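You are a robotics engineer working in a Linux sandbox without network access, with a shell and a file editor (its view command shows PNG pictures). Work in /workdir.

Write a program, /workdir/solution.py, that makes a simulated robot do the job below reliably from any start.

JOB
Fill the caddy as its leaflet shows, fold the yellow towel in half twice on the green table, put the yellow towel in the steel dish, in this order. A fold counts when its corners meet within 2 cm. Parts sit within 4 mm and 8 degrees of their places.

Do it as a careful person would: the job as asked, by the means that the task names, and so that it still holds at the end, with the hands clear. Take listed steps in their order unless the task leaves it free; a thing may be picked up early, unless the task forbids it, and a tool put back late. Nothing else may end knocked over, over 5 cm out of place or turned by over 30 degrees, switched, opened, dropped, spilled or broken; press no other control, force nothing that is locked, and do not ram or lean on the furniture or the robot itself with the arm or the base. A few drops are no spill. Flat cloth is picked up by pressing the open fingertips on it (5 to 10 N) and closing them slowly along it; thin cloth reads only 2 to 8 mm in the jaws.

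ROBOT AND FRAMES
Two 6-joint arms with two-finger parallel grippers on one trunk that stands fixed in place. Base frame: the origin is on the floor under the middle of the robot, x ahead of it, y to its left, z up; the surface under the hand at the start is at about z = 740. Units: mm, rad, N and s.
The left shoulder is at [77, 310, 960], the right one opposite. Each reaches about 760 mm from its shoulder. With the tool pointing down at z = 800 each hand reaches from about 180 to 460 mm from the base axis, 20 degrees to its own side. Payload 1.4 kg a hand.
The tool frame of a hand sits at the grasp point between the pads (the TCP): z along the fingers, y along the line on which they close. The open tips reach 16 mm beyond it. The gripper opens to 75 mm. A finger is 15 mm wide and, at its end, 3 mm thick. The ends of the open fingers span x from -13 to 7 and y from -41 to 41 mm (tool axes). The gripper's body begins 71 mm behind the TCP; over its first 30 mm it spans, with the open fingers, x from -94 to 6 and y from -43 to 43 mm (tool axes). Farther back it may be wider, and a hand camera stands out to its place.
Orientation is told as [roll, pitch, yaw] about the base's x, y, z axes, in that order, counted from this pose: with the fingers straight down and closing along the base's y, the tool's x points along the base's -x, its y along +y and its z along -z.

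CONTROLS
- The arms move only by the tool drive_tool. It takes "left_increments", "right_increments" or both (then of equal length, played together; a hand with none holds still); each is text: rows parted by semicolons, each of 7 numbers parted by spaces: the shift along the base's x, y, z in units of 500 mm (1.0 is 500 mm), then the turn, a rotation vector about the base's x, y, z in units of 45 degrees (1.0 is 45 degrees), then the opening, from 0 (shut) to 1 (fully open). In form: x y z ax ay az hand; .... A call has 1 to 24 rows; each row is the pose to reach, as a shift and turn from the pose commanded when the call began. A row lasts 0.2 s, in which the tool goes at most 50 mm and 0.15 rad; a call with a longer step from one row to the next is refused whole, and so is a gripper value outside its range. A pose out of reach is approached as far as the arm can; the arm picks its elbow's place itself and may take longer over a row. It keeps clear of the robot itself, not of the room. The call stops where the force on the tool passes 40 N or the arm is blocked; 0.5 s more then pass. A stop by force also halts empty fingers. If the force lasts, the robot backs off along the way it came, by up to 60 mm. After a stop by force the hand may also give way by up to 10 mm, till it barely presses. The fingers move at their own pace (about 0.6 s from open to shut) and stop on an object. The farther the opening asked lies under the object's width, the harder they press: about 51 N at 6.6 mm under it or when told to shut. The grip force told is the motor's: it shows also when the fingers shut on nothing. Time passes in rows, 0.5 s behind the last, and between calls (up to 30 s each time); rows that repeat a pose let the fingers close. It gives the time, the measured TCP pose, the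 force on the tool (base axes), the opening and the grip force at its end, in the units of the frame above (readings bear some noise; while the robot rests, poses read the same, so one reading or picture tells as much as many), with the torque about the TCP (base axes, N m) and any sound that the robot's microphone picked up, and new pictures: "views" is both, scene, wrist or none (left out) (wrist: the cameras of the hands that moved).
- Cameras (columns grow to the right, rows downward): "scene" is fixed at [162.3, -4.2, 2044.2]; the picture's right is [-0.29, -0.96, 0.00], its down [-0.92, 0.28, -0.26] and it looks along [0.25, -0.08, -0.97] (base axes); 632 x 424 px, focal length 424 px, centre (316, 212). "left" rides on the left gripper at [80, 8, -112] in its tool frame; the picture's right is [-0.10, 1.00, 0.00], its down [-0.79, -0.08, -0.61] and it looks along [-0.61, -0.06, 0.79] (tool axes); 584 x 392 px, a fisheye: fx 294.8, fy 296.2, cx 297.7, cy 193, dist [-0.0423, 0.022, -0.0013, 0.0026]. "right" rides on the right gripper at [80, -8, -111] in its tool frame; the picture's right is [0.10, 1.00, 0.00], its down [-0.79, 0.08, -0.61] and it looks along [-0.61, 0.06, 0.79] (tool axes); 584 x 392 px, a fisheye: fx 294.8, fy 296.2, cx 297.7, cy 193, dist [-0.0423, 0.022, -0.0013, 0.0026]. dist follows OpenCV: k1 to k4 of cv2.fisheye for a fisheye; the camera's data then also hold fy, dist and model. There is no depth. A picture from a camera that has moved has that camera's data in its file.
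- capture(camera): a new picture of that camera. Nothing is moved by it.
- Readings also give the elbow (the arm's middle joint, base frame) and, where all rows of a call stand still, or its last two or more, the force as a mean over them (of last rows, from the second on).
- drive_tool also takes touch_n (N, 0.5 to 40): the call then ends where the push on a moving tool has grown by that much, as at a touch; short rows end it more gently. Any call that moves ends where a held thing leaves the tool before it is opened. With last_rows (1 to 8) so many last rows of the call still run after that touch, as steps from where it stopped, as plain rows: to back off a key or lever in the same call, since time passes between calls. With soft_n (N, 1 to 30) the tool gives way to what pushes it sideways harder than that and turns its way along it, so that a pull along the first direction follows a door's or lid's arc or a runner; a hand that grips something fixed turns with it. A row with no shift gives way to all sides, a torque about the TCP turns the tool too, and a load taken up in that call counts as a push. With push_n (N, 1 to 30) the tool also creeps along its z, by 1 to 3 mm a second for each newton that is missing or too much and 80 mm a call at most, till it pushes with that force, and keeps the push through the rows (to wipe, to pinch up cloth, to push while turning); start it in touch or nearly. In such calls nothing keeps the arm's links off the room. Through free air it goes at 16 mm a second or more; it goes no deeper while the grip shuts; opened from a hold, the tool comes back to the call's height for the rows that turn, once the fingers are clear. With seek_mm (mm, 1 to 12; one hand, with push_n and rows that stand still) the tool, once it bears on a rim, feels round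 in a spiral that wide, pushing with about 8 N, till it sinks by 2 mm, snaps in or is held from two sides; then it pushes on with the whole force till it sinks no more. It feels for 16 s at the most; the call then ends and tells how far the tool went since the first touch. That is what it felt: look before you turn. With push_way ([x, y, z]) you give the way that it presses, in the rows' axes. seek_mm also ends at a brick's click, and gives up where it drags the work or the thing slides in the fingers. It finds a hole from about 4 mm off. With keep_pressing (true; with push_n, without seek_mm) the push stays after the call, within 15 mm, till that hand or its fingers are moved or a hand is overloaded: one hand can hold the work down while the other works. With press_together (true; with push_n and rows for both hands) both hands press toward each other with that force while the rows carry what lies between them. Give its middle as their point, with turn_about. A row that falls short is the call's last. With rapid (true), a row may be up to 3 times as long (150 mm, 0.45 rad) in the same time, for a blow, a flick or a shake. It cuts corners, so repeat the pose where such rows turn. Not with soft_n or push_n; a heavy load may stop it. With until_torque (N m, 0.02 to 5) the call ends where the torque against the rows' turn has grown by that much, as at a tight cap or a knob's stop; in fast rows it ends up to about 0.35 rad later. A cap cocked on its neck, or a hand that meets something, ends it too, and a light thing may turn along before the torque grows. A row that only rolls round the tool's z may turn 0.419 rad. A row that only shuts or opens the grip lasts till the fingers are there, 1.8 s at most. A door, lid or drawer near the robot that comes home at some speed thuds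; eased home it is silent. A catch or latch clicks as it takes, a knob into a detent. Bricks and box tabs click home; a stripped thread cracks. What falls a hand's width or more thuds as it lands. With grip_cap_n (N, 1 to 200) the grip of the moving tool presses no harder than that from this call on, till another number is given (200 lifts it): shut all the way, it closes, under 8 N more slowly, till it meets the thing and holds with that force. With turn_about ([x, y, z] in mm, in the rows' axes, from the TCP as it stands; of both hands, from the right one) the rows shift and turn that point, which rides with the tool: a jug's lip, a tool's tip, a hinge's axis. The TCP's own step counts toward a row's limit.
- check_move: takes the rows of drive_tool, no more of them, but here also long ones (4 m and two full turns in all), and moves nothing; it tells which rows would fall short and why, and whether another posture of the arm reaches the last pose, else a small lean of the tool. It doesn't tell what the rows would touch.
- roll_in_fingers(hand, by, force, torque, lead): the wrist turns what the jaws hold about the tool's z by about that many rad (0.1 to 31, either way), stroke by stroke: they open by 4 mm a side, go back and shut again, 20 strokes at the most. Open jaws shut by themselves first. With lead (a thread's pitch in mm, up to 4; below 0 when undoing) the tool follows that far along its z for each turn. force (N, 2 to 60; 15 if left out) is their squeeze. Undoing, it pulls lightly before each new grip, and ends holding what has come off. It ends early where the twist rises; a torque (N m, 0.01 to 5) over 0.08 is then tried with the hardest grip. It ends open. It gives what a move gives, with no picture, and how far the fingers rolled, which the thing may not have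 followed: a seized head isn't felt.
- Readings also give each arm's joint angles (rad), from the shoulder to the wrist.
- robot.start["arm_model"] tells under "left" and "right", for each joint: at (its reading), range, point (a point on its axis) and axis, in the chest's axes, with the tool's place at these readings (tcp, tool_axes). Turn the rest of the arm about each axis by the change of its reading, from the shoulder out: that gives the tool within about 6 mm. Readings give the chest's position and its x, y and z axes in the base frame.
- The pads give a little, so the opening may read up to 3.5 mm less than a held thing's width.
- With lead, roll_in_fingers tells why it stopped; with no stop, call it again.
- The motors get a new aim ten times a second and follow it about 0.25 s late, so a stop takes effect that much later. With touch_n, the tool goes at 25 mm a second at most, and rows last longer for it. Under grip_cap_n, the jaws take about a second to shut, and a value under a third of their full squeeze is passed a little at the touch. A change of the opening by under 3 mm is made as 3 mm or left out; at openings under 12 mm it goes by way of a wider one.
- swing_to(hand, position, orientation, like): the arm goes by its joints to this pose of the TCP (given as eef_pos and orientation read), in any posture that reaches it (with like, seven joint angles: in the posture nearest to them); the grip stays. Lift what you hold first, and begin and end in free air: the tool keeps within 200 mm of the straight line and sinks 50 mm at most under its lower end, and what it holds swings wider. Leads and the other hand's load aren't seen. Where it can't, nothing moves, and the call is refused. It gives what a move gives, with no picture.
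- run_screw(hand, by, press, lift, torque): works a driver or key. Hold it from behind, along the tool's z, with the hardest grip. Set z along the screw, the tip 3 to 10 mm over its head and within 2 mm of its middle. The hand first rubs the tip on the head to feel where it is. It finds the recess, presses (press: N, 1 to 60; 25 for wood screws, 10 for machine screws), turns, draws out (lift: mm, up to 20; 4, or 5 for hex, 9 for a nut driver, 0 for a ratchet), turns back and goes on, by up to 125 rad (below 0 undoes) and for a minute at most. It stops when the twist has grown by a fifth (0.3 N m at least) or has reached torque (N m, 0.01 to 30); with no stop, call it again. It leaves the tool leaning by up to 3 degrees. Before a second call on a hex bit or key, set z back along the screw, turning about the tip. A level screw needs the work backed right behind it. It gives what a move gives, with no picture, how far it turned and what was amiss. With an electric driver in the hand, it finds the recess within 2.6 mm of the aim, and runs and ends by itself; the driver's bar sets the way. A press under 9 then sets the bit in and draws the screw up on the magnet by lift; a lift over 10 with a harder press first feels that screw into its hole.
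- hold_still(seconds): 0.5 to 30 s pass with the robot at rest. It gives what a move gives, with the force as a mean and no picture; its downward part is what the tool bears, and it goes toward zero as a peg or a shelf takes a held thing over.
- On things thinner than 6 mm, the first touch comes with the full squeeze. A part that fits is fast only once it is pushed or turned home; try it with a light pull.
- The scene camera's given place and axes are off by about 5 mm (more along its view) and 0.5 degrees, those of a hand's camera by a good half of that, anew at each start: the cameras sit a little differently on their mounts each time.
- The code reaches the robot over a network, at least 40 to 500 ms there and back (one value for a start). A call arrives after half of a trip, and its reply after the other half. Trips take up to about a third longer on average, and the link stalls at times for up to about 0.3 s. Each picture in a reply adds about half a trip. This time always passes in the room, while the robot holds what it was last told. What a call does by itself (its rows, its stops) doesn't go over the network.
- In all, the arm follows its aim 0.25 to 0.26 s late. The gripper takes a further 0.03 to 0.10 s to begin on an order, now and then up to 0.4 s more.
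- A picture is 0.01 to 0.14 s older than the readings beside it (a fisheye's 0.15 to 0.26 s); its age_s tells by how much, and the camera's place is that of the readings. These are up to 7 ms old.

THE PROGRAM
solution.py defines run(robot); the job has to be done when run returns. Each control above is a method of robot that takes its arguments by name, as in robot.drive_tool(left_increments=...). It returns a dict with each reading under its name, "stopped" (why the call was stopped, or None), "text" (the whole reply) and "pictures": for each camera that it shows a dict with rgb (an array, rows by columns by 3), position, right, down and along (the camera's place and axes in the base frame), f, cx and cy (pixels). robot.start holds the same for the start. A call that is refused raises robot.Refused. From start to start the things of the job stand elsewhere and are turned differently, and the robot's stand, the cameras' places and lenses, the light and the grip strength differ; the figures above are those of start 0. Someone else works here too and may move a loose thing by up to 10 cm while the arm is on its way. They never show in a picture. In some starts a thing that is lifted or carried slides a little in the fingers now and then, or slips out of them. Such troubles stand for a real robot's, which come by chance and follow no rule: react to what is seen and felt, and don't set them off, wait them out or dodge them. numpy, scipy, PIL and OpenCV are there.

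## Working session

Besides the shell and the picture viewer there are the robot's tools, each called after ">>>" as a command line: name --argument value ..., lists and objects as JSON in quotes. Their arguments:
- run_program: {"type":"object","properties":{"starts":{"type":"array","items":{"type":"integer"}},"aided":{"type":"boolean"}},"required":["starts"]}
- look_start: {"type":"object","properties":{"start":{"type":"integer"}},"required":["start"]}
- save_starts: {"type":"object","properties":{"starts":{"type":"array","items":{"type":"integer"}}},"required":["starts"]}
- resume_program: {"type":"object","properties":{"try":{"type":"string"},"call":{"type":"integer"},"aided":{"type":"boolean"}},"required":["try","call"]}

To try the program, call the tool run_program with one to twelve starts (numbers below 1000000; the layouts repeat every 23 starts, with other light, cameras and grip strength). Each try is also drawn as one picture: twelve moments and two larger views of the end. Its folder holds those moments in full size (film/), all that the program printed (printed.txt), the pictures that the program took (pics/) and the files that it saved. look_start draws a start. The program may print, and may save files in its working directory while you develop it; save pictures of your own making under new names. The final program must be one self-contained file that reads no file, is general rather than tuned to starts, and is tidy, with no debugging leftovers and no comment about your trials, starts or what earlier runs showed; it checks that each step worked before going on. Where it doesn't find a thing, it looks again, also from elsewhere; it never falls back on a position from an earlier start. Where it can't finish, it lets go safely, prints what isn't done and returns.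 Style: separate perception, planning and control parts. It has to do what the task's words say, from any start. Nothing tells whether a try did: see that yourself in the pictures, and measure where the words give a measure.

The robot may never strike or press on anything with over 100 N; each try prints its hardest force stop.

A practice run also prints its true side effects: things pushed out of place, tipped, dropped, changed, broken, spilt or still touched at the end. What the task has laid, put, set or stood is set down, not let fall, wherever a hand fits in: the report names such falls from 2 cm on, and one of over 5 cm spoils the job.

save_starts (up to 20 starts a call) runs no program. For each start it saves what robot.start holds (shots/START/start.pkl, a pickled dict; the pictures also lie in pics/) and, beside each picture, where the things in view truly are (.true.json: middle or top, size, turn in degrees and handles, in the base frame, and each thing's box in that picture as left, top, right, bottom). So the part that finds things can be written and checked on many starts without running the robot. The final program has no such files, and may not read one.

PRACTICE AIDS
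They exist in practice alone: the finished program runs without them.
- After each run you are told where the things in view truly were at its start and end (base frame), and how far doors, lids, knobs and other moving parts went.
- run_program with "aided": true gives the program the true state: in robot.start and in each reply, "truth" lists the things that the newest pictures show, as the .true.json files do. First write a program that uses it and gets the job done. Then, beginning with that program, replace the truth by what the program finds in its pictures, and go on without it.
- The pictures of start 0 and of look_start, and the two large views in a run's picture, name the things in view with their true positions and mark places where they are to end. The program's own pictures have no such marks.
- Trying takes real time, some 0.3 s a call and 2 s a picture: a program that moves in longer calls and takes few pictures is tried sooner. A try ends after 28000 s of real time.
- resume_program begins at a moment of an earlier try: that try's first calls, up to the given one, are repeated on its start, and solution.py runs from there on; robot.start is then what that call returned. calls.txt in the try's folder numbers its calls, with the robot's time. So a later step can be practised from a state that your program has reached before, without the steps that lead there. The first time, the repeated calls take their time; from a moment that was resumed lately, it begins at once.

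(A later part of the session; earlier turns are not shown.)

```bash
cd /workdir && cat src/x14.py src/x13.py src/x1.py src/dev.py; sed -n 75,120p src/e_cloth.py; grep -n "    def \|^class \|^def " src/e_cloth.py | sed -n 20,80p; ls runs | tail -20
```

```text
"""dev-only: strokes"""
from x2 import *
def stroke(T,f,floor,move,force,at=(30.,40.),opening=12.,yaw=None):
    rig,C=T.rig,T.planner; fr=f.corner_frame(-1,-1); p=at_height(fr.to_world((*at,0.)),floor+21.)
    yaw=wrap(2*bearing(f.frame.R[:,0]))/2
    P=C.hand_at('right',p,yaw,rise=45.); T.operator.go('right',P.shifted(45*UP),opening,ignore=('towel','dish'))
    T.press({'right':P},force); T.log('pressed'); d=f.frame.R@np.array([*move,0.])
    rig.nudge({'right':np.r_[d,0,0,0]},step=5.,rest=2); T.log('moved'); T.lift_off({'right':P.shifted(d)}); T.log('stroked %s %s'%(move,force))
def stow_all(T):
    for k in range(3):
        if T.stowed: break
        T.advance()
    M=T.find_towel(); f=M.rectangle(T.yaw); T.log_map(M,'rect',f.frame.p,f.size,f.stray); print('IN',T.st()); return f
"""dev-only: stow experiments, flat slides"""
from x11 import *
def slide(T,folded,opening=52.,out=8.,force=10.,toe=.2,low=22.,high=52.,over=12.,pull=15.,cant=.2):
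    rig,C=T.rig,T.planner; T.operator.park('left'); shares=np.linspace(0,1,9)[1:]
    edge,length=edge_frame(folded,'spine'); depth=opening-out   # x inward
    yaw0=bearing(edge.R[:,0])+math.pi/2+toe
    first=C.hand_at('right',edge.to_world((depth-opening/2,0,6.)),yaw0,cant=-cant,most=.6)
    T.hover('right',first,opening); shift=T.sight_edge('right',edge).p-edge.p; edge=edge.shifted(shift); first=first.shifted(shift)
    hold=Hold(opening,-np.sign(first.R[:,1]@edge.R[:,0])); T.gather('right',first,hold,force,1.); T.log('pinched')
    G=at_height(rig.hand('right').to_world(19*UP),TABLE_Z); arm=length-depth; lead=bearing(-edge.R[:,0])
    dish=T.scene.things['dish'].pose; final=wrap(2*bearing(dish.R[:,0]))/2-math.pi/2
    def hand(p,z,heading_,twist=0.):
        for less in np.arange(0,.9,.05):
            P=C.hand_at('right',at_height(p,TABLE_Z+z),heading_-math.pi/2+toe+less,most=.6,cant=-cant) 
            if P: return P
    tail=G-arm*heading(lead); way=[]
    for h in np.linspace(lead,final,13)[1:]:
        tail=tail+pull*abs(lead-final)/12*heading(h); way.append(hand(tail+arm*heading(h),low,h))
    print([P and (P.p.round().tolist(),round(bearing(-P.R[:,0]),2),round(tilt_of(P),2)) for P in way[2::3]])
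    rig.move('right',*way[:6],step=16.); T.yaw=-math.pi/2; T.log('half')
    rig.move('right',*way[6:],step=16.); T.yaw=math.pi; T.log('turned')
    rim=dish.p-DISH_HALF[1]*heading(final); end=dish.p+(length/2-depth+over)*heading(final)
    rig.move('right',hand(rim-60*heading(final),high-10,final),hand(rim-10*heading(final),high,final),step=16.); T.log('rim')
    rig.move('right',hand(rim+80*heading(final),high,final),step=14.); T.log('on')
    last=hand(end,high-25,final)
    rig.move('right',hand(rim+arm*heading(final),high-8,final),last,step=12.); T.log('in')
    T.film=True; T.leave({'right':hand(end,4+8,final)},3.); T.operator.rise('right',70.); T.log('out'); print('END',T.st())
    T.stowed=True; T.scene.things['towel'].middle=T.scene.things['dish'].pose.p; M=T.find_towel(); f=M.rectangle(); T.log_map(M,'rect',f.frame.p,f.size,f.stray)
"""dev-only: aided experiment helpers (2)"""
from h_caddy import *
import dev, pickle, time, os, types
np.set_printoptions(precision=1,suppress=True,linewidth=170)
def ticket(path='/workdir/w/ticket'):
    k=0
    while True:
        try: os.close(os.open(f'{path}_{k}',os.O_CREAT|os.O_EXCL)); return k
        except FileExistsError: k+=1
def fresh(robot,run,call):
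    """an Operator for a resumed try without a pickled state"""
    L=dev.load(f'/workdir/runs/{run}/log.pkl'); robot=dev.Recorder(robot); robot.n=call
    op=Operator(types.SimpleNamespace(start=L[0][3])); rig=op.rig; rig.robot=robot
    for n,name,kw,r in L[1:call+1]:
        if name!='drive_tool': continue
        rig.take(r)
        for s in SIDES:
            if f'{s}_increments' in kw:
                row=np.array(kw[f'{s}_increments'].split(';')[-1].split(),float); a=rig.arms[s]
                a.aim=a.read if (r['stopped'] or 'out of reach' in r['text']) else a.aim.nudged(np.r_[row[:3]*500,row[3:6]*math.pi/4]); a.opening=row[6]*75
    for l in L[:call+1]:
        for t in l[3].get('truth',[]) or []: robot.truth[t['name']]=dict(t,call=l[0])
    return op
def save(op,tag,*more):
    r=op.rig.robot; op.rig.robot=None; pickle.dump((op,r.n,r.truth,*more),open(f'state_{tag}.pkl','wb')); op.rig.robot=r; note('saved',tag)
def resume(robot,path):
    op,n,truth,*more=pickle.load(open(path,'rb')); r=op.rig.robot=dev.Recorder(robot); r.truth.update({**truth,**r.truth}); r.n=n; return (op,*more)
def tow(op,tag=''):
    r=op.rig.robot; t=r.truth['yellow towel']; c=np.array(t['own_corners'])
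    note(tag,'corners',c.astype(int).tolist(),'open',t['lies_open'],'top',t['top_z'],'' if t['call']==r.n else 'OLD',{k:v for k,v in t.items() if k not in('name','centre','corners','top_z','own_corners','lies_open','box','call')} or ''); return c
def reach(op,side,p,yaw=None,tilt=0.0,rise=0,lean=False):
    az=op.space.kinematics[side].azimuth(p); yaw=az if yaw is None else yaw
    for t in np.arange(tilt,1.3,0.05):
        R=rot(-t*heading(az+math.pi/2))@hand_axes(yaw) if lean else hand_axes(yaw,t*np.sign(math.cos(yaw-az)))
        P=tip_pose(p,R)
        if op.space.reaches(side,P) and op.space.reaches(side,P.shifted((0,0,rise))): return P
def pinch(op,poses,opening=40,force=6,rows=6,lift=25,shot=()):
    rig=op.rig
    for k,P in poses.items(): op.go(k,P.shifted((0,0,45)),opening,ignore=('towel',))
    rig.follow({k:[P.shifted((0,0,8))] for k,P in poses.items()},step=25); rig.settle({k:P.shifted((0,0,8)) for k,P in poses.items()},1.0,2)
    up={k:rig.arms[k].aim for k in poses}; f0={k:rig.arms[k].force for k in poses}
    rig.nudge({k:np.array([0,0,-8,0,0,0])+rig.arms[k].give(P,-force*UP,P.to_world((0,0,16))) for k,P in poses.items()},step=10,rest=2)
    for k,P in poses.items(): note(k,'press dev',P.twist_to(rig.hand(k))[:3],'f',rig.arms[k].force-f0[k],'tilt',round(math.degrees(math.acos(min(1,-P.R[2,2])))))
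    for k in shot: rig.picture(k)
    if not rig.grip({k:0 for k in poses},rows): note('cut',rig.reply['stopped'][:70]); rig.grip({k:0 for k in poses},2)
    rig.drive({k:straight(rig.arms[k].aim,up[k].shifted((0,0,lift-8)),12,.1)+[up[k].shifted((0,0,lift-8))] for k in poses})
    for k in poses: note(k,'width',rig.arms[k].width)
    for k in shot: rig.picture(k)
    return {k:rig.arms[k].width>1.0 for k in poses}
def release(op,sides,opening=40,lift=60):
    op.rig.grip({k:opening for k in sides},3); op.rig.follow({k:[op.space.lifted(k,op.rig.hand(k),op.rig.hand(k).p[2]+lift)] for k in sides},step=25)
"""Development-only helpers (recording)."""
import pickle, cv2, numpy as np, time
class Recorder:
    def __init__(self, robot):
        self._r = robot; self.Refused = robot.Refused; self.start = robot.start; self.n = 0
        self.f = open('log.pkl', 'wb'); self._save('start', {}, robot.start); self.last = robot.start; self.truth = {}
        self._truth(robot.start); REC[0] = self
    def _truth(self, r):
        t = r.get('truth')
        if t:
            for th in (t['things'] if isinstance(t, dict) else t):
                self.truth[th['name']] = dict(th, call=self.n)
    def _save(self, name, kw, r):
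        r = dict(r); r['pictures'] = {c: dict(p, rgb=cv2.imencode('.png', p['rgb'])[1]) for c, p in r.get('pictures', {}).items()}
        pickle.dump((self.n, name, kw, r), self.f); self.f.flush()
    def __getattr__(self, name):
        fn = getattr(self._r, name)
        def call(**kw):
            self.n += 1
            r = fn(**kw); self._save(name, kw, r); self._truth(r); self.last = r
            return r
        return call
def load(path, decode=True):
    out = []
    with open(path, 'rb') as f:
        while True:
            try: n, name, kw, r = pickle.load(f)
            except (EOFError, pickle.UnpicklingError): break
            if decode:
                for p in r['pictures'].values(): p['rgb'] = cv2.imdecode(p['rgb'], 1)
            out.append((n, name, kw, r))
    return out
REC=[None]
def note(*a):
    np.set_printoptions(precision=1,suppress=True,linewidth=170)
    with open('dbg.txt','a') as f: print(REC[0].n if REC[0] else '',*[round(float(x),2) if isinstance(x,(float,np.floating)) else x for x in a],file=f)
    """

    def __init__(self, side, corner, hem, grasps, sense=1.0, tilt=0.0, toe=0.0, rim=CLOTH_Z):
        self.side, self.corner, self.hem, self.grasps, self.grasp = side, corner, hem, grasps, grasps[0]
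        self.sense, self.tilt, self.toe, self.rim, self.opening = sense, tilt, toe, rim, grasps[0].opening
        along, beside = (corner.ahead, corner.behind) if hem == "ahead" else (corner.behind, corner.ahead)
        inward, depth = unit(beside - (beside @ along) * along), self.opening - self.grasp.out
        self.yaw, self.across = bearing(sense * along) + toe, rot_z(toe) @ inward
        self.cant = self.grasp.cant * np.sign(np.cross(heading(self.yaw), inward)[2])
        slant = np.clip((beside @ along) / max(beside @ inward, 0.1), 0.0, 0.5)
        self.exact, self.within = self.grasp.out > 0.0 and corner.flaw < 1.8, ["dish"] * (corner.under > 1)
        self.inset = self.grasp.inset + depth * slant + self.opening / 2 * abs(math.sin(toe))
        self.point = at_height(corner.point + self.inset * along + (depth - self.opening / 2) * inward,
                               TABLE_Z + self.grasp.height + LAYER * corner.under)

    def anew(self, corner, grasps, more_tilt=0.0):
        return Pinch(self.side, corner, self.hem, grasps, self.sense, self.tilt + more_tilt, self.toe, self.rim)


def hem_pinch(side, corner):
    """One of the two pinches that hold a hem: the hands face each other, tilted and toed out to make room."""
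    tilt, toe = (0.15, 0.0) if side == "left" else (0.3, -0.3)
    return Pinch(side, corner, INWARD_HEM[side], BY_EDGE[1] + FROM_TOP[:2], 1.0, tilt, toe)


class Scoop:
    """A leaning hand that shuts on an edge of the cloth, from below and above. The frame's x runs inward from the edge."""

    OPENING, CANT = 52.0, 0.6
    START = np.array([OPENING / 2 * math.cos(CANT), 0.0, 3.0 + (OPENING / 2 + 2.5) * math.sin(CANT)])
    END = np.array([OPENING * math.cos(CANT) - 4.0, 0.0, 8.0])

    def __init__(self, side, edge, pose):
        self.side, self.edge, self.pose, self.slide = side, edge, pose, edge.R @ (self.END - self.START)


# The held hem's way, as (ahead, height) from the line on which the corners are to meet: the towel hangs free,
# its lower half is draped on the table, and the hem comes back over it.
HANG, DRAPE, OVER = (-30.0, 400.0), ((15.0, 365.0), (112.0, 273.0), (243.0, 135.0)), ((177.0, 119.0), (115.0, 92.0))
# So much of the cloth falls beyond the fingers that let go of a hem.
STUB = 17.0
# In the second fold the inner layer gains this much on the outer one. The hem is laid askew in the first to allow for half of it.
INNER_GAIN = 26.5
SKEW = Pose((0.0, -7.5, 0.0), rot_z(10.0 / TOWEL_LENGTH))


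158:    def result(self):
162:class Drag:
168:    def __init__(self, pinch, way, cost=0.0, partner=None):
181:def tail_of(folded):
186:def with_tail(tail):
190:class Slide:
193:    def __init__(self, pinch, way, result, complete):
197:class Haul:
200:    def __init__(self, side, first, last):
204:class Stance:
207:    def __init__(self, inset, toe):
211:class Pair:
214:    def __init__(self, pinches, stances):
219:class ClothPlanner:
222:    def __init__(self, space):
225:    def caddy_berth(self):
229:    def front(self):
236:    def room(self, points, *but):
242:    def room_for(self, cloth, *but):
245:    def hand_at(self, side, point, yaw, tilt=0.0, rise=0.0, lean=False, most=0.85, cant=0.0):
260:    def free(self, side, pose, opening, *ignore):
263:    def pinch_hand(self, pinch):
268:    def pinches(self, side, corner, tilts=(0.0,)):
274:    def beside(self, pinch):
283:    def sighting(self, side, pose, opening):
294:    def apart(self, hands, opening):
299:    def drag_way(self, pinch, path, turns, down):
312:    def drag_by(self, pinch, path, inwards, down=True):
323:    def drag(self, sides, corner, hem, path, inwards):
328:    def stretch(self, towel, corner, turns, least_room=-100.0):
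354:    def haul(self, towel):
365:    def align(self, towel, hem):
386:    def tugs(self, towel, hem, side):
411:    def tug(self, towel, hem):
422:    def rough_holds(self, side, corner, line, inset=20.0):
432:    def pair(self, corners, most_askew):
450:    def spreading_moves(self, towel, left_at, drags):
475:    def hem_hands(self, pinches, line, span, ahead, height, lean=True):
486:    def site(self, pinches, length, place, stops, suits=bool):
505:    def fold_site(self, pinches):
507:        def suits(folded, play):
516:    def flat_site(self, pinches):
525:    def turning_back(self, folded, from_dish):
537:    def gate(self):
543:    def tracks(self, folded):
560:    def slide_by(self, pinch, folded, track):
574:    def spine_pinch(self, folded, sense, toes):
583:    def stowing(self, folded, holds=2):
068_start67
069_start67
070_start67
071_start67
072_start67
073_start67
074_start67
075_start67
076_start70
076_start71
076_start72
076_start73
076_start74
076_start75
076_start76
076_start77
076_start78
076_start79
076_start80
076_start81
```

```bash
cd /workdir && cat src/f_rig.py; sed -n '/^def layer_ends/,$p' src/d_towel.py
```

```text
from e_cloth import *  # build: drop

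# ======================================================================================
# Control: the arms, moved in true poses
# ======================================================================================
MOST_ROWS = 24
JOINT_STIFFNESS = 1000.0 * np.array([80.0, 80.0, 80.0, 10.0, 10.0, 10.0])


class Trouble(Exception):
    """A step did not go as planned; whoever asked for it may look again and retry."""


class Arm:
    """One arm's latest readings and the pose that it was last told to take."""

    def __init__(self, side, start):
        self.side = side
        self.kinematics = Kinematics(start["arm_model"][side], np.array(start["chest position"], float))
        self.take(start)
        self.aim, self.opening = self.read, FULL_OPENING
        self.aim_is_exact = True
        self.nominal_mount = self.read.inverse() @ Camera(start["pictures"][side]).pose

    def take(self, reply):
        def reading(name):
            return np.array(reply[f"{self.side}_{name}"], float)

        turn = Rotation.from_euler("xyz", reading("orientation")).as_matrix()
        self.read = Pose(reading("eef_pos"), turn @ FINGERS_DOWN)
        self.q = reading("joint angles")[list(Kinematics.MOVING)]
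        self.force = reading("mean force" if f"{self.side}_mean force" in reply else "wrist_force")
        self.width = float(reading("grip_width"))

    def give(self, pose, force, point):
        """How far the command must lie beyond `pose` for the hand to exert `force` at `point`."""
        q = self.kinematics.inverse(pose)[0]
        tool, points, axes = self.kinematics.chain(q)
        torques = np.cross(axes, point - points) @ force
        return tool.twist_to(self.kinematics.forward(q + torques / JOINT_STIFFNESS))


class Rig:
    """Drives the robot: turns true poses into rows, follows the commands and takes pictures."""

    def __init__(self, robot):
        self.robot = robot
        self.arms = {side: Arm(side, robot.start) for side in SIDES}
        self.kinematics = {side: arm.kinematics for side, arm in self.arms.items()}
        self.calibration = Calibration(self.kinematics)
        self.reply, self.at_rest = robot.start, True
        for side, arm in self.arms.items():
            view = View(side, robot.start["pictures"][side], arm.read, arm.q, arm.width)
            self.calibration.mounts[side] = measure_mount([view], arm.nominal_mount)

    def hand(self, side):
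        """Where the hand truly is."""
        return self.calibration.true_tool(side, self.arms[side].read, self.arms[side].q)

    def drive(self, paths, openings=None, **options):
        """Play commanded poses (and openings in mm) row by row; tells whether all rows ran."""
        openings = openings or {}
        count = max(len(rows) for rows in (*paths.values(), *openings.values()))
        for first in range(0, count, MOST_ROWS):
            arguments, ends = {}, {}
            for side in {*paths, *openings}:
                arm = self.arms[side]
                path, widths = paths.get(side, [arm.aim]), openings.get(side, [arm.opening])
                rows = []
                for k in range(first, min(count, first + MOST_ROWS)):
                    pose, width = path[min(k, len(path) - 1)], widths[min(k, len(widths) - 1)]
                    twist = arm.aim.twist_to(pose)
                    numbers = [*twist[:3] / 500, *twist[3:] / (math.pi / 4), np.clip(width / FULL_OPENING, 0, 1)]
                    rows.append(" ".join(f"{number:.5f}" for number in numbers))
                arguments[f"{side}_increments"] = "; ".join(rows)
                ends[arm] = pose, width
            try:
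                self.take(self.robot.drive_tool(views="none", **arguments, **options))
            except self.robot.Refused as refusal:
                raise Trouble(f"a move was refused ({refusal})") from refusal
            done = self.reply["stopped"] is None and "out of reach" not in self.reply["text"]
            for arm, (pose, width) in ends.items():
                arm.aim, arm.opening, arm.aim_is_exact = pose if done else arm.read, width, done and arm.aim_is_exact
            if not done:
                note('cut', self.reply['stopped'], [line[:160] for line in self.reply['text'].split('\n') if 'out of reach' in line][:1])
                return False
        return True

    def renew_aim(self, side):
        """In free air, give the arm its aim anew if a call that ended early has left that in doubt."""
        arm = self.arms[side]
        if arm.aim_is_exact:
            return
        angles = Rotation.from_matrix(arm.aim.R @ FINGERS_DOWN.T).as_euler("xyz")
        note('renew', side, arm.aim.twist_to(arm.read) * [1, 1, 1, 57, 57, 57])
        try:
            self.take(self.robot.swing_to(hand=side, position=arm.aim.p.tolist(), orientation=angles.tolist(),
                                          like=[float(angle) for angle in self.reply[f"{side}_joint angles"]]))
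        except self.robot.Refused:
            note('refused')
            return
        note('renewed', side, arm.aim.twist_to(arm.read) * [1, 1, 1, 57, 57, 57], self.reply['stopped'])
        arm.aim_is_exact = self.reply["stopped"] is None

    def take(self, reply):
        self.reply, self.at_rest = reply, False
        for arm in self.arms.values():
            arm.take(reply)

    def follow(self, ways, step=45.0, turn=0.13, rest=1, openings=None, **options):
        """Move the hands through true poses on straight lines; all hands pass their n-th pose together."""
        paths = {side: [] for side in ways}
        for k in range(max(len(way) for way in ways.values())):
            legs = {}
            for side, way in ways.items():
                start = paths[side][-1] if paths[side] else self.arms[side].aim
                legs[side] = (start, self.calibration.reading_for(side, way[min(k, len(way) - 1)]))
            count = max(len(straight(start, end, step, turn)) for start, end in legs.values())
            for side, (start, end) in legs.items():
                paths[side] += [start.toward(end, (n + 1) / count) for n in range(count)]
        return self.drive({side: path + path[-1:] * rest for side, path in paths.items()}, openings, **options)

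    def move(self, side, *way, opening=None, **options):
        return self.follow({side: way}, openings=None if opening is None else {side: [opening]}, **options)

    def play(self, side, poses, openings=None):
        """Move the hand through true poses, one a row."""
        path = [self.calibration.reading_for(side, pose) for pose in poses]
        return self.drive({side: straight(self.arms[side].aim, path[0]) + path[1:]}, openings and {side: openings})

    def nudge(self, twists, step=20.0, rest=1, **options):
        """Shift the commands by these twists, whatever they were."""
        paths = {side: straight(self.arms[side].aim, self.arms[side].aim.nudged(twist), step, 0.1)
                 for side, twist in twists.items()}
        return self.drive({side: path + path[-1:] * rest for side, path in paths.items()}, **options)

    def settle(self, goals, tolerance=0.6, rounds=3):
        """Correct the commands until the hands rest at these true poses."""
        for _ in range(rounds):
            misses = {side: self.hand(side).twist_to(goal) for side, goal in goals.items()}
            misses = {side: miss for side, miss in misses.items()
                      if max(np.linalg.norm(miss[:3]), 60 * np.linalg.norm(miss[3:])) > tolerance}
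            if not misses or not self.nudge(misses):
                break

    def grip(self, openings, rows=4, **options):
        """Bring the fingers to these openings (mm) evenly over so many rows."""
        ramps = {side: list(np.linspace(self.arms[side].opening, width, rows + 1)[1:])
                 for side, width in openings.items()}
        return self.drive({}, ramps, **options)

    def picture(self, side):
        """A new view from the resting hand, placed by the arm's model."""
        if not self.at_rest:
            self.take(self.robot.hold_still(seconds=0.5))
            self.at_rest = True
        arm = self.arms[side]
        picture = self.robot.capture(camera=side)["pictures"][side]
        read = Camera(picture).pose @ arm.nominal_mount.inverse()
        view = View(side, picture, read, arm.kinematics.inverse(read)[0], arm.width)
        view.mask_hand(self.calibration.mounts[side])
        self.calibration.place(view)
        return view
def layer_ends(view, corner, z, uppermost, near=15.0, start=65.0):
    """Where the uppermost layer, or else the cloth as a whole, ends at this corner frame; None if that is not seen.

    Lines are followed outward from within the cloth: a layer's edge shows as a sudden fall in brightness.
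    """
    run, depths = np.arange(start, -30.0, -0.5), np.array([near, near, 0.0])
    for axis, spread in ((0, 30.0), (1, 30.0), (0, 14.0), (1, 14.0)):
        lines = depths[1 - axis] + np.linspace(4.0, 4.0 + spread, 12)
        rgb = view.colours(at_height(corner.p, z) + lines[:, None, None] * corner.R[:, 1 - axis]
                           + run[:, None] * corner.R[:, axis])
        shade = ndimage.gaussian_filter(np.log(rgb[..., 0] + rgb[..., 1] + 10.0), 0.7)
        ends = (rgb[..., 0] < 1.35 * rgb[..., 2])[:, 3:-2] | uppermost & (shade[:, :-5] - shade[:, 5:] > 0.13)
        if ends.any(axis=1).mean() < 0.7:
            return None
        depths[axis] = np.median(run[ends.argmax(axis=1)][ends.any(axis=1)]) - (2.0 if uppermost else 1.0)
    return depths


def shortfall(view, corner, layers):
    """How far the uppermost of so many layers falls short of the others along this corner frame's axes; or None."""
    upper = layer_ends(view, corner, corner.p[2] + LAYER * layers, True, start=55.0)
    outer = layer_ends(view, corner, corner.p[2] + LAYER * (layers - 1) / 2, False, 4.0, 55.0)
    return None if upper is None or outer is None else np.maximum(upper - outer, 0.0)[:2]


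class Heap(Thing):
    """The towel as something to keep clear of: a mound over its outline."""

    def __init__(self, towel):
        self.grid, self.middle = towel.grid, towel.middle
        self.gaps = towel.grid.cell * (ndimage.distance_transform_edt(~towel.mask)
                                       - ndimage.distance_transform_edt(towel.mask))

    def distance(self, points):
        gaps, heights = self.grid.lookup(self.gaps, points, 200.0), np.asarray(points)[..., 2] - TABLE_Z
        return np.maximum(np.maximum(gaps + 8.0, heights - 55.0), 0.7 * (gaps + heights))

    def hides(self, eye, points):
        rays = line_of_sight(eye, points)[0]
        return np.any([self.distance(points - back * rays) < -3.0 for back in (10.0, 25.0, 40.0)], axis=0)
```

```bash
cd /workdir && for r in 063 064 065 066 067 068 069 070 071 072 073 074 075; do echo "== $r"; grep -E "stroked|pressed|moved|pinched|rect|pinch " runs/${r}_start*/dbg.txt | sed -e 's/array//g' -e 's/  */ /g' | cut -c1-140 | head -30; done 2>&1 | head -120
```

```text
== 063
== 064
== 065
346 pinched four 3210[295,-190,744] [6,-5,3] [0,-5,9] [6,10,23] max 16 tips [389. -87. 755.]
369 rect four 3210[351,-622,747] [-69,10,0] [-76,10,4] [-73,44,15] max 85 [ 364.7 -561.1 750. ] [184.8 136.6] 12.58
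== 066
345 pinched four 3210[305,-188,744] [30,18,6] [26,18,11] [17,17,28] max 34 tips [ 319. -165. 753.]
364 rect pairs [298,-606,749][0,20,15] [306,-608,747][45,200,23] [ 394.2 -524.3 750. ] [189.6 207.7] 39.43
== 067
345 pinched four 3210[306,-167,744] [2,-6,4] [-3,-3,9] [-3,19,31] max 25 tips [ 329. -149. 752.]
368 rect pairs [420,-368,743][70,-8,0] [287,-574,747][10,25,11] [ 439.4 -513.1 750. ] [210.4 272.5] 25.82
== 068
344 pinch right 52.0 10.0 tilt 11.4 width 8.0
346 pinched four 3210[297,-183,744] [5,-5,3] [0,-5,9] [7,12,23] max 18 tips [387. -90. 761.]
367 pressed four 3210[525,-513,747] [5,-5,5] [1,-3,11] [9,19,24] max 24 tips
380 rect four 3210[527,-512,747] [6,-4,5] [1,-3,11] [10,19,25] max 24 [ 405.7 -546.2 750. ] [202.2 146.9] 22.07
== 069
338 rect four 3210[296,-189,744] [6,-4,3] [2,-4,9] [8,10,24] max 15 2 (([ 384.8, -122. , 743. ]), -0.03, ([200.3, 149.4]), 3)
353 pinch right 52.0 10.0 tilt 10.92 width 8.4
== 070
338 rect four 3210[296,-189,744] [6,-4,3] [2,-4,9] [8,10,24] max 15 2 (([ 384.8, -122.1, 743. ]), -0.03, ([200.3, 148.9]), 3)
353 pinch right 52.0 10.0 tilt 10.92 width 8.0
355 pinched four 3210[297,-186,744] [6,-4,3] [1,-5,9] [7,10,24] max 16 tips [381. -90. 759.] dish [ 395. -535.]
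367 rect four 3210[438,-271,743] [5,-5,4] [0,-5,9] [1,12,24] max 17 2 (([ 316.9, -242.4, 743. ]), 2.32, ([200.9, 147.8]), 5)
== 071
338 rect four 3210[296,-189,744] [6,-4,3] [2,-4,9] [8,10,24] max 15 2 (([ 384.8, -122. , 743. ]), -0.03, ([200.3, 149.4]), 3)
353 pinch right 52.0 10.0 tilt 10.92 width 8.0
355 pinched four 3210[297,-185,744] [5,-4,3] [0,-5,9] [6,11,23] max 17 tips [382. -90. 760.] dish [ 395. -535.]
366 rect four 3210[420,-111,744] [7,-4,3] [1,-4,9] [2,17,24] max 21 2 (([ 450.3, -223.4, 743. ]), -1.82, ([197.2, 151. ]), 6)
374 pinch right 52.0 10.0 tilt 15.73 width 8.4
376 pinched four 3210[422,-112,744] [7,-4,3] [1,-4,9] [5,18,23] max 22 tips [ 480. -226. 766.] dish [ 395. -535.]
== 072
338 rect four 3210[296,-189,744] [6,-4,3] [2,-4,9] [8,10,24] max 15 2 (([ 384.9, -122.2, 743. ]), -0.03, ([200.3, 148.7]), 3)
353 pinch right 52.0 10.0 tilt 10.92 width 8.0
355 pinched four 3210[297,-185,744] [5,-5,3] [0,-5,9] [6,10,23] max 16 tips [381. -91. 758.] dish [ 395. -535.]
369 rect four 3210[428,-109,744] [6,-4,3] [0,-3,8] [2,16,24] max 20 2 (([ 449.8, -215.4, 743. ]), -1.82, ([197.5, 135.5]), 9)
378 pinch right 52.0 10.0 tilt 15.73 width 8.4
380 pinched four 3210[430,-110,744] [7,-5,3] [1,-3,8] [6,16,23] max 21 tips [ 486. -222. 769.] dish [ 395. -535.]
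409 rect four 3210[477,-459,747] [9,-2,5] [5,-1,11] [-7,28,23] max 34 [ 373.2 -537.2 750. ] [204. 155.] 7.36
416 pressed four 3210[476,-459,747] [8,-2,5] [4,-1,11] [-7,29,24] max 34 tips dish [ 395. -538.]
419 moved four 3210[473,-451,747] [9,-2,5] [5,-1,11] [-7,31,25] max 36 tips dish [ 395. -538.]
422 stroked (0.0, -12.0) 1.5 four 3210[471,-450,747] [8,-2,5] [5,-1,11] [-9,27,23] max 33 tips dish [ 395. -538.]
429 pressed four 3210[470,-449,747] [9,-2,5] [5,-1,11] [-7,31,26] max 36 tips dish [ 395. -538.]
432 moved four 3210[469,-444,747] [9,-1,5] [5,0,11] [-7,32,26] max 36 tips dish [ 395. -538.]
435 stroked (0.0, -12.0) 3.0 four 3210[467,-443,747] [9,-2,5] [5,-1,10] [-9,27,23] max 34 tips dish [ 395. -538.]
442 pressed four 3210[466,-443,747] [8,-2,5] [5,-1,10] [-10,27,24] max 34 tips dish [ 395. -538.]
445 moved four 3210[459,-441,747] [8,-1,5] [4,0,10] [-9,30,25] max 35 tips dish [ 395. -538.]
448 stroked (10.0, 0.0) 1.5 four 3210[459,-440,747] [8,-1,5] [5,0,10] [-11,27,23] max 33 tips dish [ 395. -538.]
== 073
338 rect four 3210[296,-189,744] [6,-4,3] [2,-4,9] [8,10,24] max 15 2 (([ 384.8, -122. , 743. ]), -0.03, ([200.3, 149.4]), 3)
353 pinch right 52.0 10.0 tilt 13.84 width 7.6
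355 pinched four 3210[293,-173,744] [5,-6,3] [-3,-3,7] [1,13,23] max 19 tips [372. -90. 762.] dish [ 395. -535.]
387 rect four 3210[505,-479,747] [4,1,6] [-5,7,8] [4,25,24] max 25 [ 385.3 -525.8 750. ] [206. 149.2] 6.42
== 074
338 rect four 3210[296,-189,744] [6,-4,3] [2,-4,9] [8,10,24] max 15 2 (([ 384.8, -122. , 743. ]), -0.03, ([200.2, 149. ]), 3)
352 pinch right 52.0 10.0 tilt 13.84 width 8.4
354 pinched four 3210[292,-168,744] [5,-6,3] [-4,-2,7] [2,11,23] max 17 tips [374. -88. 761.] dish [ 395. -535.]
386 rect four 3210[506,-494,747] [2,0,5] [-9,4,10] [-3,13,24] max 14 [ 390.2 -534.5 750. ] [211.1 143.7] 6.08
== 075
350 pinch right 52.0 9.0 tilt 0.0 width 8.0
365 rect pairs [311,89,743][6,14,11] [306,-183,743][6,255,35] [384.6 -40. 743. ] [197.4 266.2] 36.28
380 pinch right 40.0 5.0 tilt 0.0 width 3.4
388 pinch left 40.0 5.0 tilt 0.0 width 3.8
```

```bash
cd /workdir; ls runs/075_start67 runs/074_start67 | head -40; cat runs/074_start67/solution.py 2>/dev/null; sed -n 219,300p src/e_cloth.py; sed -n 475,572p src/e_cloth.py
```

```text
runs/074_start67:
calls.txt
dbg.txt
film
film.png
log.pkl
map_338.pkl
map_386.pkl
pics
printed.txt
solution.py
state_r335.pkl
top_338_rect.png
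top_386_rect.png

runs/075_start67:
calls.txt
dbg.txt
film
film.png
log.pkl
map_365.pkl
map_410.pkl
pics
printed.txt
solution.py
top_365_rect.png
top_410_hems.png
import sys; sys.path.insert(0,'/workdir/src')
from x14 import *
def run(robot):
    op,T=resume(robot,'/workdir/runs/062_start67/state_r334.pkl'); T.film=True; T.wiping=0.; op.park('left')
    guard(T,lambda: stow_all(T)); print('END',T.st())
class ClothPlanner:
    """Chooses where the towel is spread and folded, and the hands' poses on it."""

    def __init__(self, space):
        self.space, self.scene = space, space.scene

    def caddy_berth(self):
        """The least y of the caddy's middle that leaves room for the towel."""
        return min(270.0, self.scene.calibration.table.p[1] + TABLE_HALF[1] - CADDY_HALF[0] - 30.0)

    def front(self):
        """The place before the robot, between the caddy and the dish, at which the towel is spread."""
        calibration, dish = self.scene.calibration, self.scene.things["dish"].pose
        dish_edge = dish.p[1] + np.abs(dish.R[1, :2]) @ DISH_HALF[:2]
        y = max(min(-50.0, calibration.caddy.p[1] - CADDY_HALF[0] - 200.0), dish_edge + 220.0)
        return np.array([max(350.0, calibration.table.p[0] - TABLE_HALF[0] + 110.0), y, CLOTH_Z])

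    def room(self, points, *but):
        """The distance of each point on the table from its edges and from the things on it."""
        gaps = [thing.distance(points + 5.0 * UP) for name, thing in self.scene.things.items()
                if name not in ("towel", *but) and name not in self.scene.seated]
        return np.min(gaps if "table" in but else [*gaps, self.scene.calibration.inside_table(points)], axis=0)

    def room_for(self, cloth, *but):
        return self.room(polyline([corner.point for corner in cloth.corners() * 2][:5], 40.0), *but).min()

    def hand_at(self, side, point, yaw, tilt=0.0, rise=0.0, lean=False, most=0.85, cant=0.0):
        """The hand with its fingertips at the point, tilted as much more as it takes to reach there and `rise` higher.

        Without `lean` it tilts about the line on which the fingers close, so that both tips stay level.
        None if `most` is not enough.
        """
        azimuth = self.space.kinematics[side].azimuth(point)
        for more in np.arange(0.0, most + 0.01, 0.05):
            axes = (rot(-more * heading(azimuth + math.pi / 2)) @ hand_axes(yaw, tilt, cant) if lean
                    else hand_axes(yaw, tilt + more * np.sign(math.cos(yaw - azimuth)), cant))
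            pose = tip_pose(point, axes)
            if self.space.reaches(side, pose, 0.12) and self.space.reaches(side, pose.shifted(rise * UP), 0.08):
                return pose
        return None

    def free(self, side, pose, opening, *ignore):
        return pose is not None and self.space.clearance(side, pose, opening, ignore=("towel", "arm", *ignore)) > 6.0

    def pinch_hand(self, pinch):
        """The hand's pose for the pinch, or None."""
        pose = self.hand_at(pinch.side, pinch.point, pinch.yaw, pinch.tilt, 45.0, most=max(0.7 - pinch.tilt, 0.0), cant=pinch.cant)
        return pose if self.free(pinch.side, pose, pinch.opening, *pinch.within) else None

    def pinches(self, side, corner, tilts=(0.0,)):
        """The pinches by which the hand can take the corner, each with the hand's pose."""
        for hem, sense, tilt in itertools.product(("ahead", "behind"), (1.0, -1.0), tilts):
            options = (Pinch(side, corner, hem, grasps, sense, tilt) for grasps in grasp_lists(corner))
            yield from itertools.islice(((pinch, pose) for pinch in options if (pose := self.pinch_hand(pinch))), 1)

    def beside(self, pinch):
        """The pinch, tilted as much more as it takes to keep clear of the other hand, and the hand's pose for it; or None."""
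        for more in np.arange(0.0, 0.26, 0.05):
            tilted = pinch.anew(pinch.corner, pinch.grasps, more)
            pose = self.pinch_hand(tilted)
            if pose and self.space.clearance(pinch.side, pose, pinch.opening, ignore=("towel", *pinch.within)) > 5.0:
                return tilted, pose
        return None

    def sighting(self, side, pose, opening):
        """A pose a little way back from this one, from which the hand's camera shows what the fingers will touch; or None."""
        sign = np.sign(wrap(self.space.kinematics[side].azimuth(pose.p) - bearing(-pose.R[:, 0])))
        for turn, far in itertools.product((0.0, 0.15, 0.3, -0.15), (SIGHT_DISTANCE, 0.75 * SIGHT_DISTANCE)):
            axes = rot_z(sign * turn) @ pose.R
            back = Pose(pose.p - far * axes[:, 2], axes)
            back = self.space.lifted(side, back, back.p[2])
            if back and np.linalg.norm(back.p - pose.p) < 1.3 * far and self.space.clearance(side, back, opening, ignore=("towel",)) > 3.0:
                return back
        return None

    def apart(self, hands, opening):
        return self.space.gap(*(self.space.balls(side, pose, opening) for side, pose in hands.items())) > 18.0

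    # ---- Spreading ----

    def drag_way(self, pinch, path, turns, down):
        """The hand's poses that take the pinched corner along the path, turned by these angles, and maybe down; or None."""
    def hem_hands(self, pinches, line, span, ahead, height, lean=True):
        """The hands that hold a side of this span stretched, `ahead` of a line on the table and `height` above it; or None."""
        hands = {}
        for side, pinch in pinches.items():
            point = line.to_world((ahead, OUTWARD[side] * (span / 2 - pinch.inset - 1.5), height))
            yaw = bearing(-OUTWARD[side] * line.R[:, 1]) + pinch.toe
            hands[side] = self.hand_at(side, point, yaw, pinch.tilt, 0.0 if lean else 45.0, lean, 1.1)
            if not self.free(side, hands[side], 0.0 if lean else pinch.opening):
                return None
        return hands if self.apart(hands, 10.0) else None

    def site(self, pinches, length, place, stops, suits=bool):
        """The line near `place` (x, y, yaw) from which the held cloth is to lie ahead over this length; or None.

        The hands have to reach the stops there, and the cloth as it will lie has to suit what follows.
        """
        steps = itertools.product((0.0, 20.0, -20.0, -40.0), np.arange(-120.0, 121.0, 20.0), (0.0, 0.1, -0.1, 0.2, -0.2))
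        choices = []
        for step in steps:
            x, y, yaw = np.add(place, step)
            line = Pose((x, y, CLOTH_Z), rot_z(yaw))
            cloth = Rectangle(line.shifted(length / 2 * line.R[:, 0]), np.array([length, TOWEL_WIDTH]))
            room = self.room_for(cloth)
            if room > 15.0:
                choices.append((np.linalg.norm(np.multiply(step, (1.5, 1.0, 250.0))) - 2.0 * min(room, 50.0), line, cloth))
        for _, line, cloth in sorted(choices, key=lambda choice: choice[0]):
            if all(self.hem_hands(pinches, line, TOWEL_WIDTH, *stop) for stop in stops) and suits(cloth):
                return line
        return None

    def fold_site(self, pinches):
        """The line on the table at which the first fold's corners are to meet; or None."""
        def suits(folded, play):
            pages = [Page(self, Rectangle(folded.frame.shifted(shift), folded.size)) for shift in play]
            return all(page.is_feasible() for page in pages)

        stops = [HANG, *DRAPE, *OVER, (0.0, 2.0, False), (55.0, 2.0, False)]
        plays = ([(0.0, 0.0, 0.0), (30.0, 10.0, 0.0), (30.0, -10.0, 0.0), (-15.0, 0.0, 0.0)], [(0.0, 0.0, 0.0)])
        return first_found(self.site(pinches, ONCE_FOLDED[0], (320.0, -70.0, 0.0), stops, lambda folded: suits(folded, play))
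                           for play in plays)

    def flat_site(self, pinches):
        """The line from which the towel can be laid out, and the hem's way over as much of its length as has room; or None."""
        for length in TOWEL_LENGTH - np.arange(0.0, 161.0, 40.0):
            way = (*(stop for stop in DRAPE if stop[0] < length - 40.0), (length - 25.0, 40.0), (length + 5.0, 10.0))
            line = self.site(pinches, length, (330.0, -70.0, 0.0), (HANG, *way))
            if line is not None:
                return line, way
        return None

    def turning_back(self, folded, from_dish):
        """The drag that opens the second fold, and takes the towel before the robot if it is in the dish; or None."""
        for pinch, _ in self.pinches("right", folded.corner(-1, -1, 2)):
            end = self.front() + (70.0, 110.0, 0.0) if from_dish else pinch.point + 225.0 * folded.frame.R[:, 1]
            way = [self.hand_at("right", at_height(pinch.point + share * (end - pinch.point), CLOTH_Z + height), pinch.yaw, lean=True)
                   for share, height in ((0.15, 70.0), (0.5, 115.0), (0.8, 70.0), (1.0, LAYER))]
            if pinch.hem == "ahead" and all(self.free("right", pose, pinch.opening) for pose in way):
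                return Drag(pinch, way)
        return None

    # ---- Stowing ----

    def gate(self):
        """The frame on the table at the middle of the dish's left rim, with x across the dish."""
        dish = self.scene.things["dish"].pose
        across = rot_z(wrap(2 * bearing(dish.R[:, 0])) / 2 - math.pi / 2)
        return Pose(at_height(dish.p - DISH_HALF[1] * across[:, 0], TABLE_Z), across)

    def tracks(self, folded):
        """Free ways for the twice folded towel to the dish's rim, as frames of its tail; the shortest first."""
        start, gate = tail_of(folded), self.gate()
        for forward, veer in [(0.0, 0.0), *itertools.product(np.arange(30.0, 211.0, 30.0), (0.0, 0.4, 0.8, 1.2))]:
            veered = start @ Pose(np.zeros(3), rot_z(veer))
            turning = veered @ Pose((forward, 0.0, 0.0), np.eye(3))
            goal = gate.to_world((max(gate.to_local(turning.p)[0] + 60.0, -folded.size[1] / 2), 0.0, 0.0))
            course = bearing(goal - turning.p)
            turns = np.linspace(0.0, wrap(course - bearing(veered.R[:, 0]) + 2.0) - 2.0, 4)
            stops = [start, veered, *(turning @ Pose(np.zeros(3), rot_z(turn)) for turn in turns), Pose(goal, rot_z(course))]
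            track = [tail for before, after in zip(stops, stops[1:]) for tail in straight(before, after, 25.0, 0.2)]
            bound = [tail.R[:, 0] @ gate.R[:, 0] > 0.6 for tail in track]
            if all(self.room_for(with_tail(tail), "table", *["dish"] * int(inbound)) > 5.0
                   for tail, inbound in zip(track[2:], bound[2:])):
                yield [tail for tail, inbound in zip(track, bound)
                       if not inbound or gate.to_local(tail.to_world((SLIDE_ARM, 0.0, 0.0)))[0] < ENTRY[0][0] - 10.0]

    def slide_by(self, pinch, folded, track):
        """The slide by this pinch along the track and into the dish, as far as the right hand can follow it."""
        grip, way = pinch.yaw - bearing(folded.frame.R[:, 1]), []
        stops = [(tail @ Pose((SLIDE_ARM, 0.0, SLIDE_HEIGHT), np.eye(3)), 0.0) for tail in track]
        for stop, back in stops + [(self.gate() @ Pose((ahead, 0.0, height), np.eye(3)), back) for ahead, height, back in ENTRY]:
            cant = pinch.cant - np.sign(pinch.cant) * back
            pose = first_found(self.hand_at("right", stop.p, bearing(stop.R[:, 0]) + grip, lean=lean, most=most, cant=cant)
                               for lean, most in ((False, 0.3), (True, 0.7), (False, 0.6)))
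            if not self.free("right", pose, 12.0, "dish"):
                count = min(len(way), len(track))
                return Slide(pinch, way[:count], with_tail(track[count - 1]) if count else folded, False)
            way.append(pose)
        return Slide(pinch, way, with_tail(self.gate() @ Pose((DISH_HALF[1] - TWICE_FOLDED[1] / 2, 0.0, 0.0), np.eye(3))), True)
```

```bash
cd /workdir && cat src/g_moves.py; sed -n '/^class Rectangle/,/^def layer_ends/p' src/d_towel.py | head -50
```

```text
from f_rig import *  # build: drop

# Hand poses (x, y, z, yaw, tilt) from which the cameras together see all of the table that the arms reach.
STATIONS = {"left": [(280, 230, 960, -0.15, -0.05), (400, 130, 1000, -0.35, 0.15), (450, 170, 1010, -0.15, 0.45),
                     (460, 400, 1010, 0.1, 0.35), (330, 450, 970, 0.3, 0.05)],
            "right": [(280, -570, 970, -0.6, 0.05), (400, -520, 1010, -0.3, 0.3), (460, -300, 1010, 0.0, 0.45),
                      (410, -130, 1000, 0.2, 0.2), (260, -110, 960, 0.6, 0.0)]}
STATION_SHIFTS = ((0.0, 0.0, 0.0), (-25.0, 45.0, 25.0), (-10.0, -45.0, -15.0))


class Load:
    """A part in a hand, at `grip` in the tool frame."""

    def __init__(self, name, grip):
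        self.name, self.shape, self.grip = name, SHAPES[name], grip

    def balls(self):
        balls = self.shape.balls()
        return np.column_stack([self.grip.to_world(balls[:, :3]), balls[:, 3]])

    def solid(self, hand):
        return Solid(self.shape, hand @ self.grip)


class Operator:
    """Planned moves and looks, shared by the steps of the job."""

    def __init__(self, robot):
        self.rig = Rig(robot)
        self.calibration = self.rig.calibration
        self.scene = Scene(self.calibration)
        self.space = Space(self.scene)
        self.loads = {side: None for side in SIDES}
        self.surveys = 0

    def note_arms(self):
        for side in SIDES:
            self.space.note_arm(side, self.rig.hand(side), self.rig.arms[side].opening)

    def go(self, side, goal, opening=None, ignore=(), lift=0.0, again=True):
        """Take the hand to a true pose through free air, after lifting it straight up by `lift`."""
        self.note_arms()
        width, load = max(self.rig.arms[side].width, opening or 0.0), self.loads[side]
        start = self.rig.hand(side).shifted(lift * UP)
        way = self.space.route(side, start, goal, width, load and load.balls(), ignore)
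        if way is None:
            raise Trouble(f"the {side} hand has no free way")
        first = straight(self.rig.hand(side), start, 20.0) + [start] if lift else []
        if not self.rig.move(side, *first, *way, opening=opening, step=49.5, turn=0.148):
            if again and self.rig.reply["stopped"] is None:
                return self.go(side, goal, opening, ignore, again=False)
            raise Trouble(f"the {side} hand was stopped on its way")
        if goal.p[2] > TABLE_Z + 150.0:
            self.rig.renew_aim(side)
        self.rig.settle({side: goal}, 9.0, 1)
        if np.linalg.norm(self.rig.hand(side).p - goal.p) > 15.0:
            raise Trouble(f"the {side} hand has not arrived")

    def rise(self, side, height):
        """Lift the hand by up to this much, as straight as its reach allows."""
        hand = self.rig.hand(side)
        for rise in np.arange(height, 0.0, -10.0):
            goal = self.space.lifted(side, hand, hand.p[2] + rise)
            if goal is not None and np.linalg.norm((goal.p - hand.p)[:2]) < 0.4 * rise:
                self.rig.move(side, goal, step=20.0)
                return

    def rest_pose(self, side):
        sign = 1.0 if side == "left" else -1.0
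        return Pose((260.0, sign * 520.0, 960.0), hand_axes(sign * 0.8, 0.1))

    def park(self, side):
        if np.linalg.norm(self.rig.hand(side).p - self.rest_pose(side).p) > 30.0:
            self.go(side, self.rest_pose(side))

    def look(self, side, expect_caddy=False):
        """A view from the hand, placed exactly; the scene learns from it."""
        view = self.rig.picture(side)
        held = [load.solid(self.rig.hand(hand)) for hand, load in self.loads.items() if load]
        view.shows_caddy = self.scene.align(view, held)
        if view.shows_caddy is False and expect_caddy:
            view.shows_caddy = self.scene.find_caddy([view], held)
        self.scene.check_parts(view, held)
        return view

    def view(self, side, points, heights, avoid=(), expect_caddy=False):
        """Move the open hand to where its camera shows the points, and look."""
        self.note_arms()
        pose = self.space.viewpoint(side, np.atleast_2d(points), heights, self.rig.hand(side), avoid)
        if pose is None:
            raise Trouble(f"the {side} hand has no place to look from")
        self.go(side, pose, None if self.loads[side] else FULL_OPENING)
        return self.look(side, expect_caddy)

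    def survey(self):
        """Look over the whole table with both hands, from other places each time, and find everything anew."""
        views, shift = [], STATION_SHIFTS[self.surveys % len(STATION_SHIFTS)]
        self.surveys += 1
        for side in SIDES if self.scene.things else ():
            self.park(side)
        for stations in zip(*STATIONS.values()):
            goals = {side: Pose(np.add(station[:3], shift), hand_axes(*station[3:]))
                     for side, station in zip(STATIONS, stations)}
            ways = {side: self.space.sweep(side, self.rig.hand(side), goal) for side, goal in goals.items()}
            self.rig.follow(ways, 49.5, 0.148, rest=2, openings={side: [FULL_OPENING] for side in SIDES})
            views += [self.rig.picture(side) for side in SIDES]
        self.scene.take_in(views, [load.name for load in self.loads.values() if load])
class Rectangle:
    """The folded towel's frame and size, and how far its outline strays from that."""

    def __init__(self, frame, size, strays=0.0):
        self.frame, self.size, self.stray = frame, size, float(np.quantile(strays, 0.95))

    def corner_frame(self, x, y):
        """The frame at a corner (x and y are 1 or -1) whose axes run inward along the sides."""
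        return self.frame @ Pose((x * self.size[0] / 2, y * self.size[1] / 2, 0.0), np.diag([-x, -y, 1.0]))

    def corner(self, x, y, under=0):
        frame = self.corner_frame(x, y)
        return Corner(frame.p, *frame.R.T[:2][::int(x * y)], under=under)

    def corners(self):
        return [self.corner(x, y) for x, y in ((-1, 1), (-1, -1), (1, -1), (1, 1))]

    def fits(self, size, tolerance):
        """Whether the outline is that of a towel folded to this size."""
        return max(self.stray, *np.abs(self.size - size)) < tolerance


def layer_ends(view, corner, z, uppermost, near=15.0, start=65.0):
```

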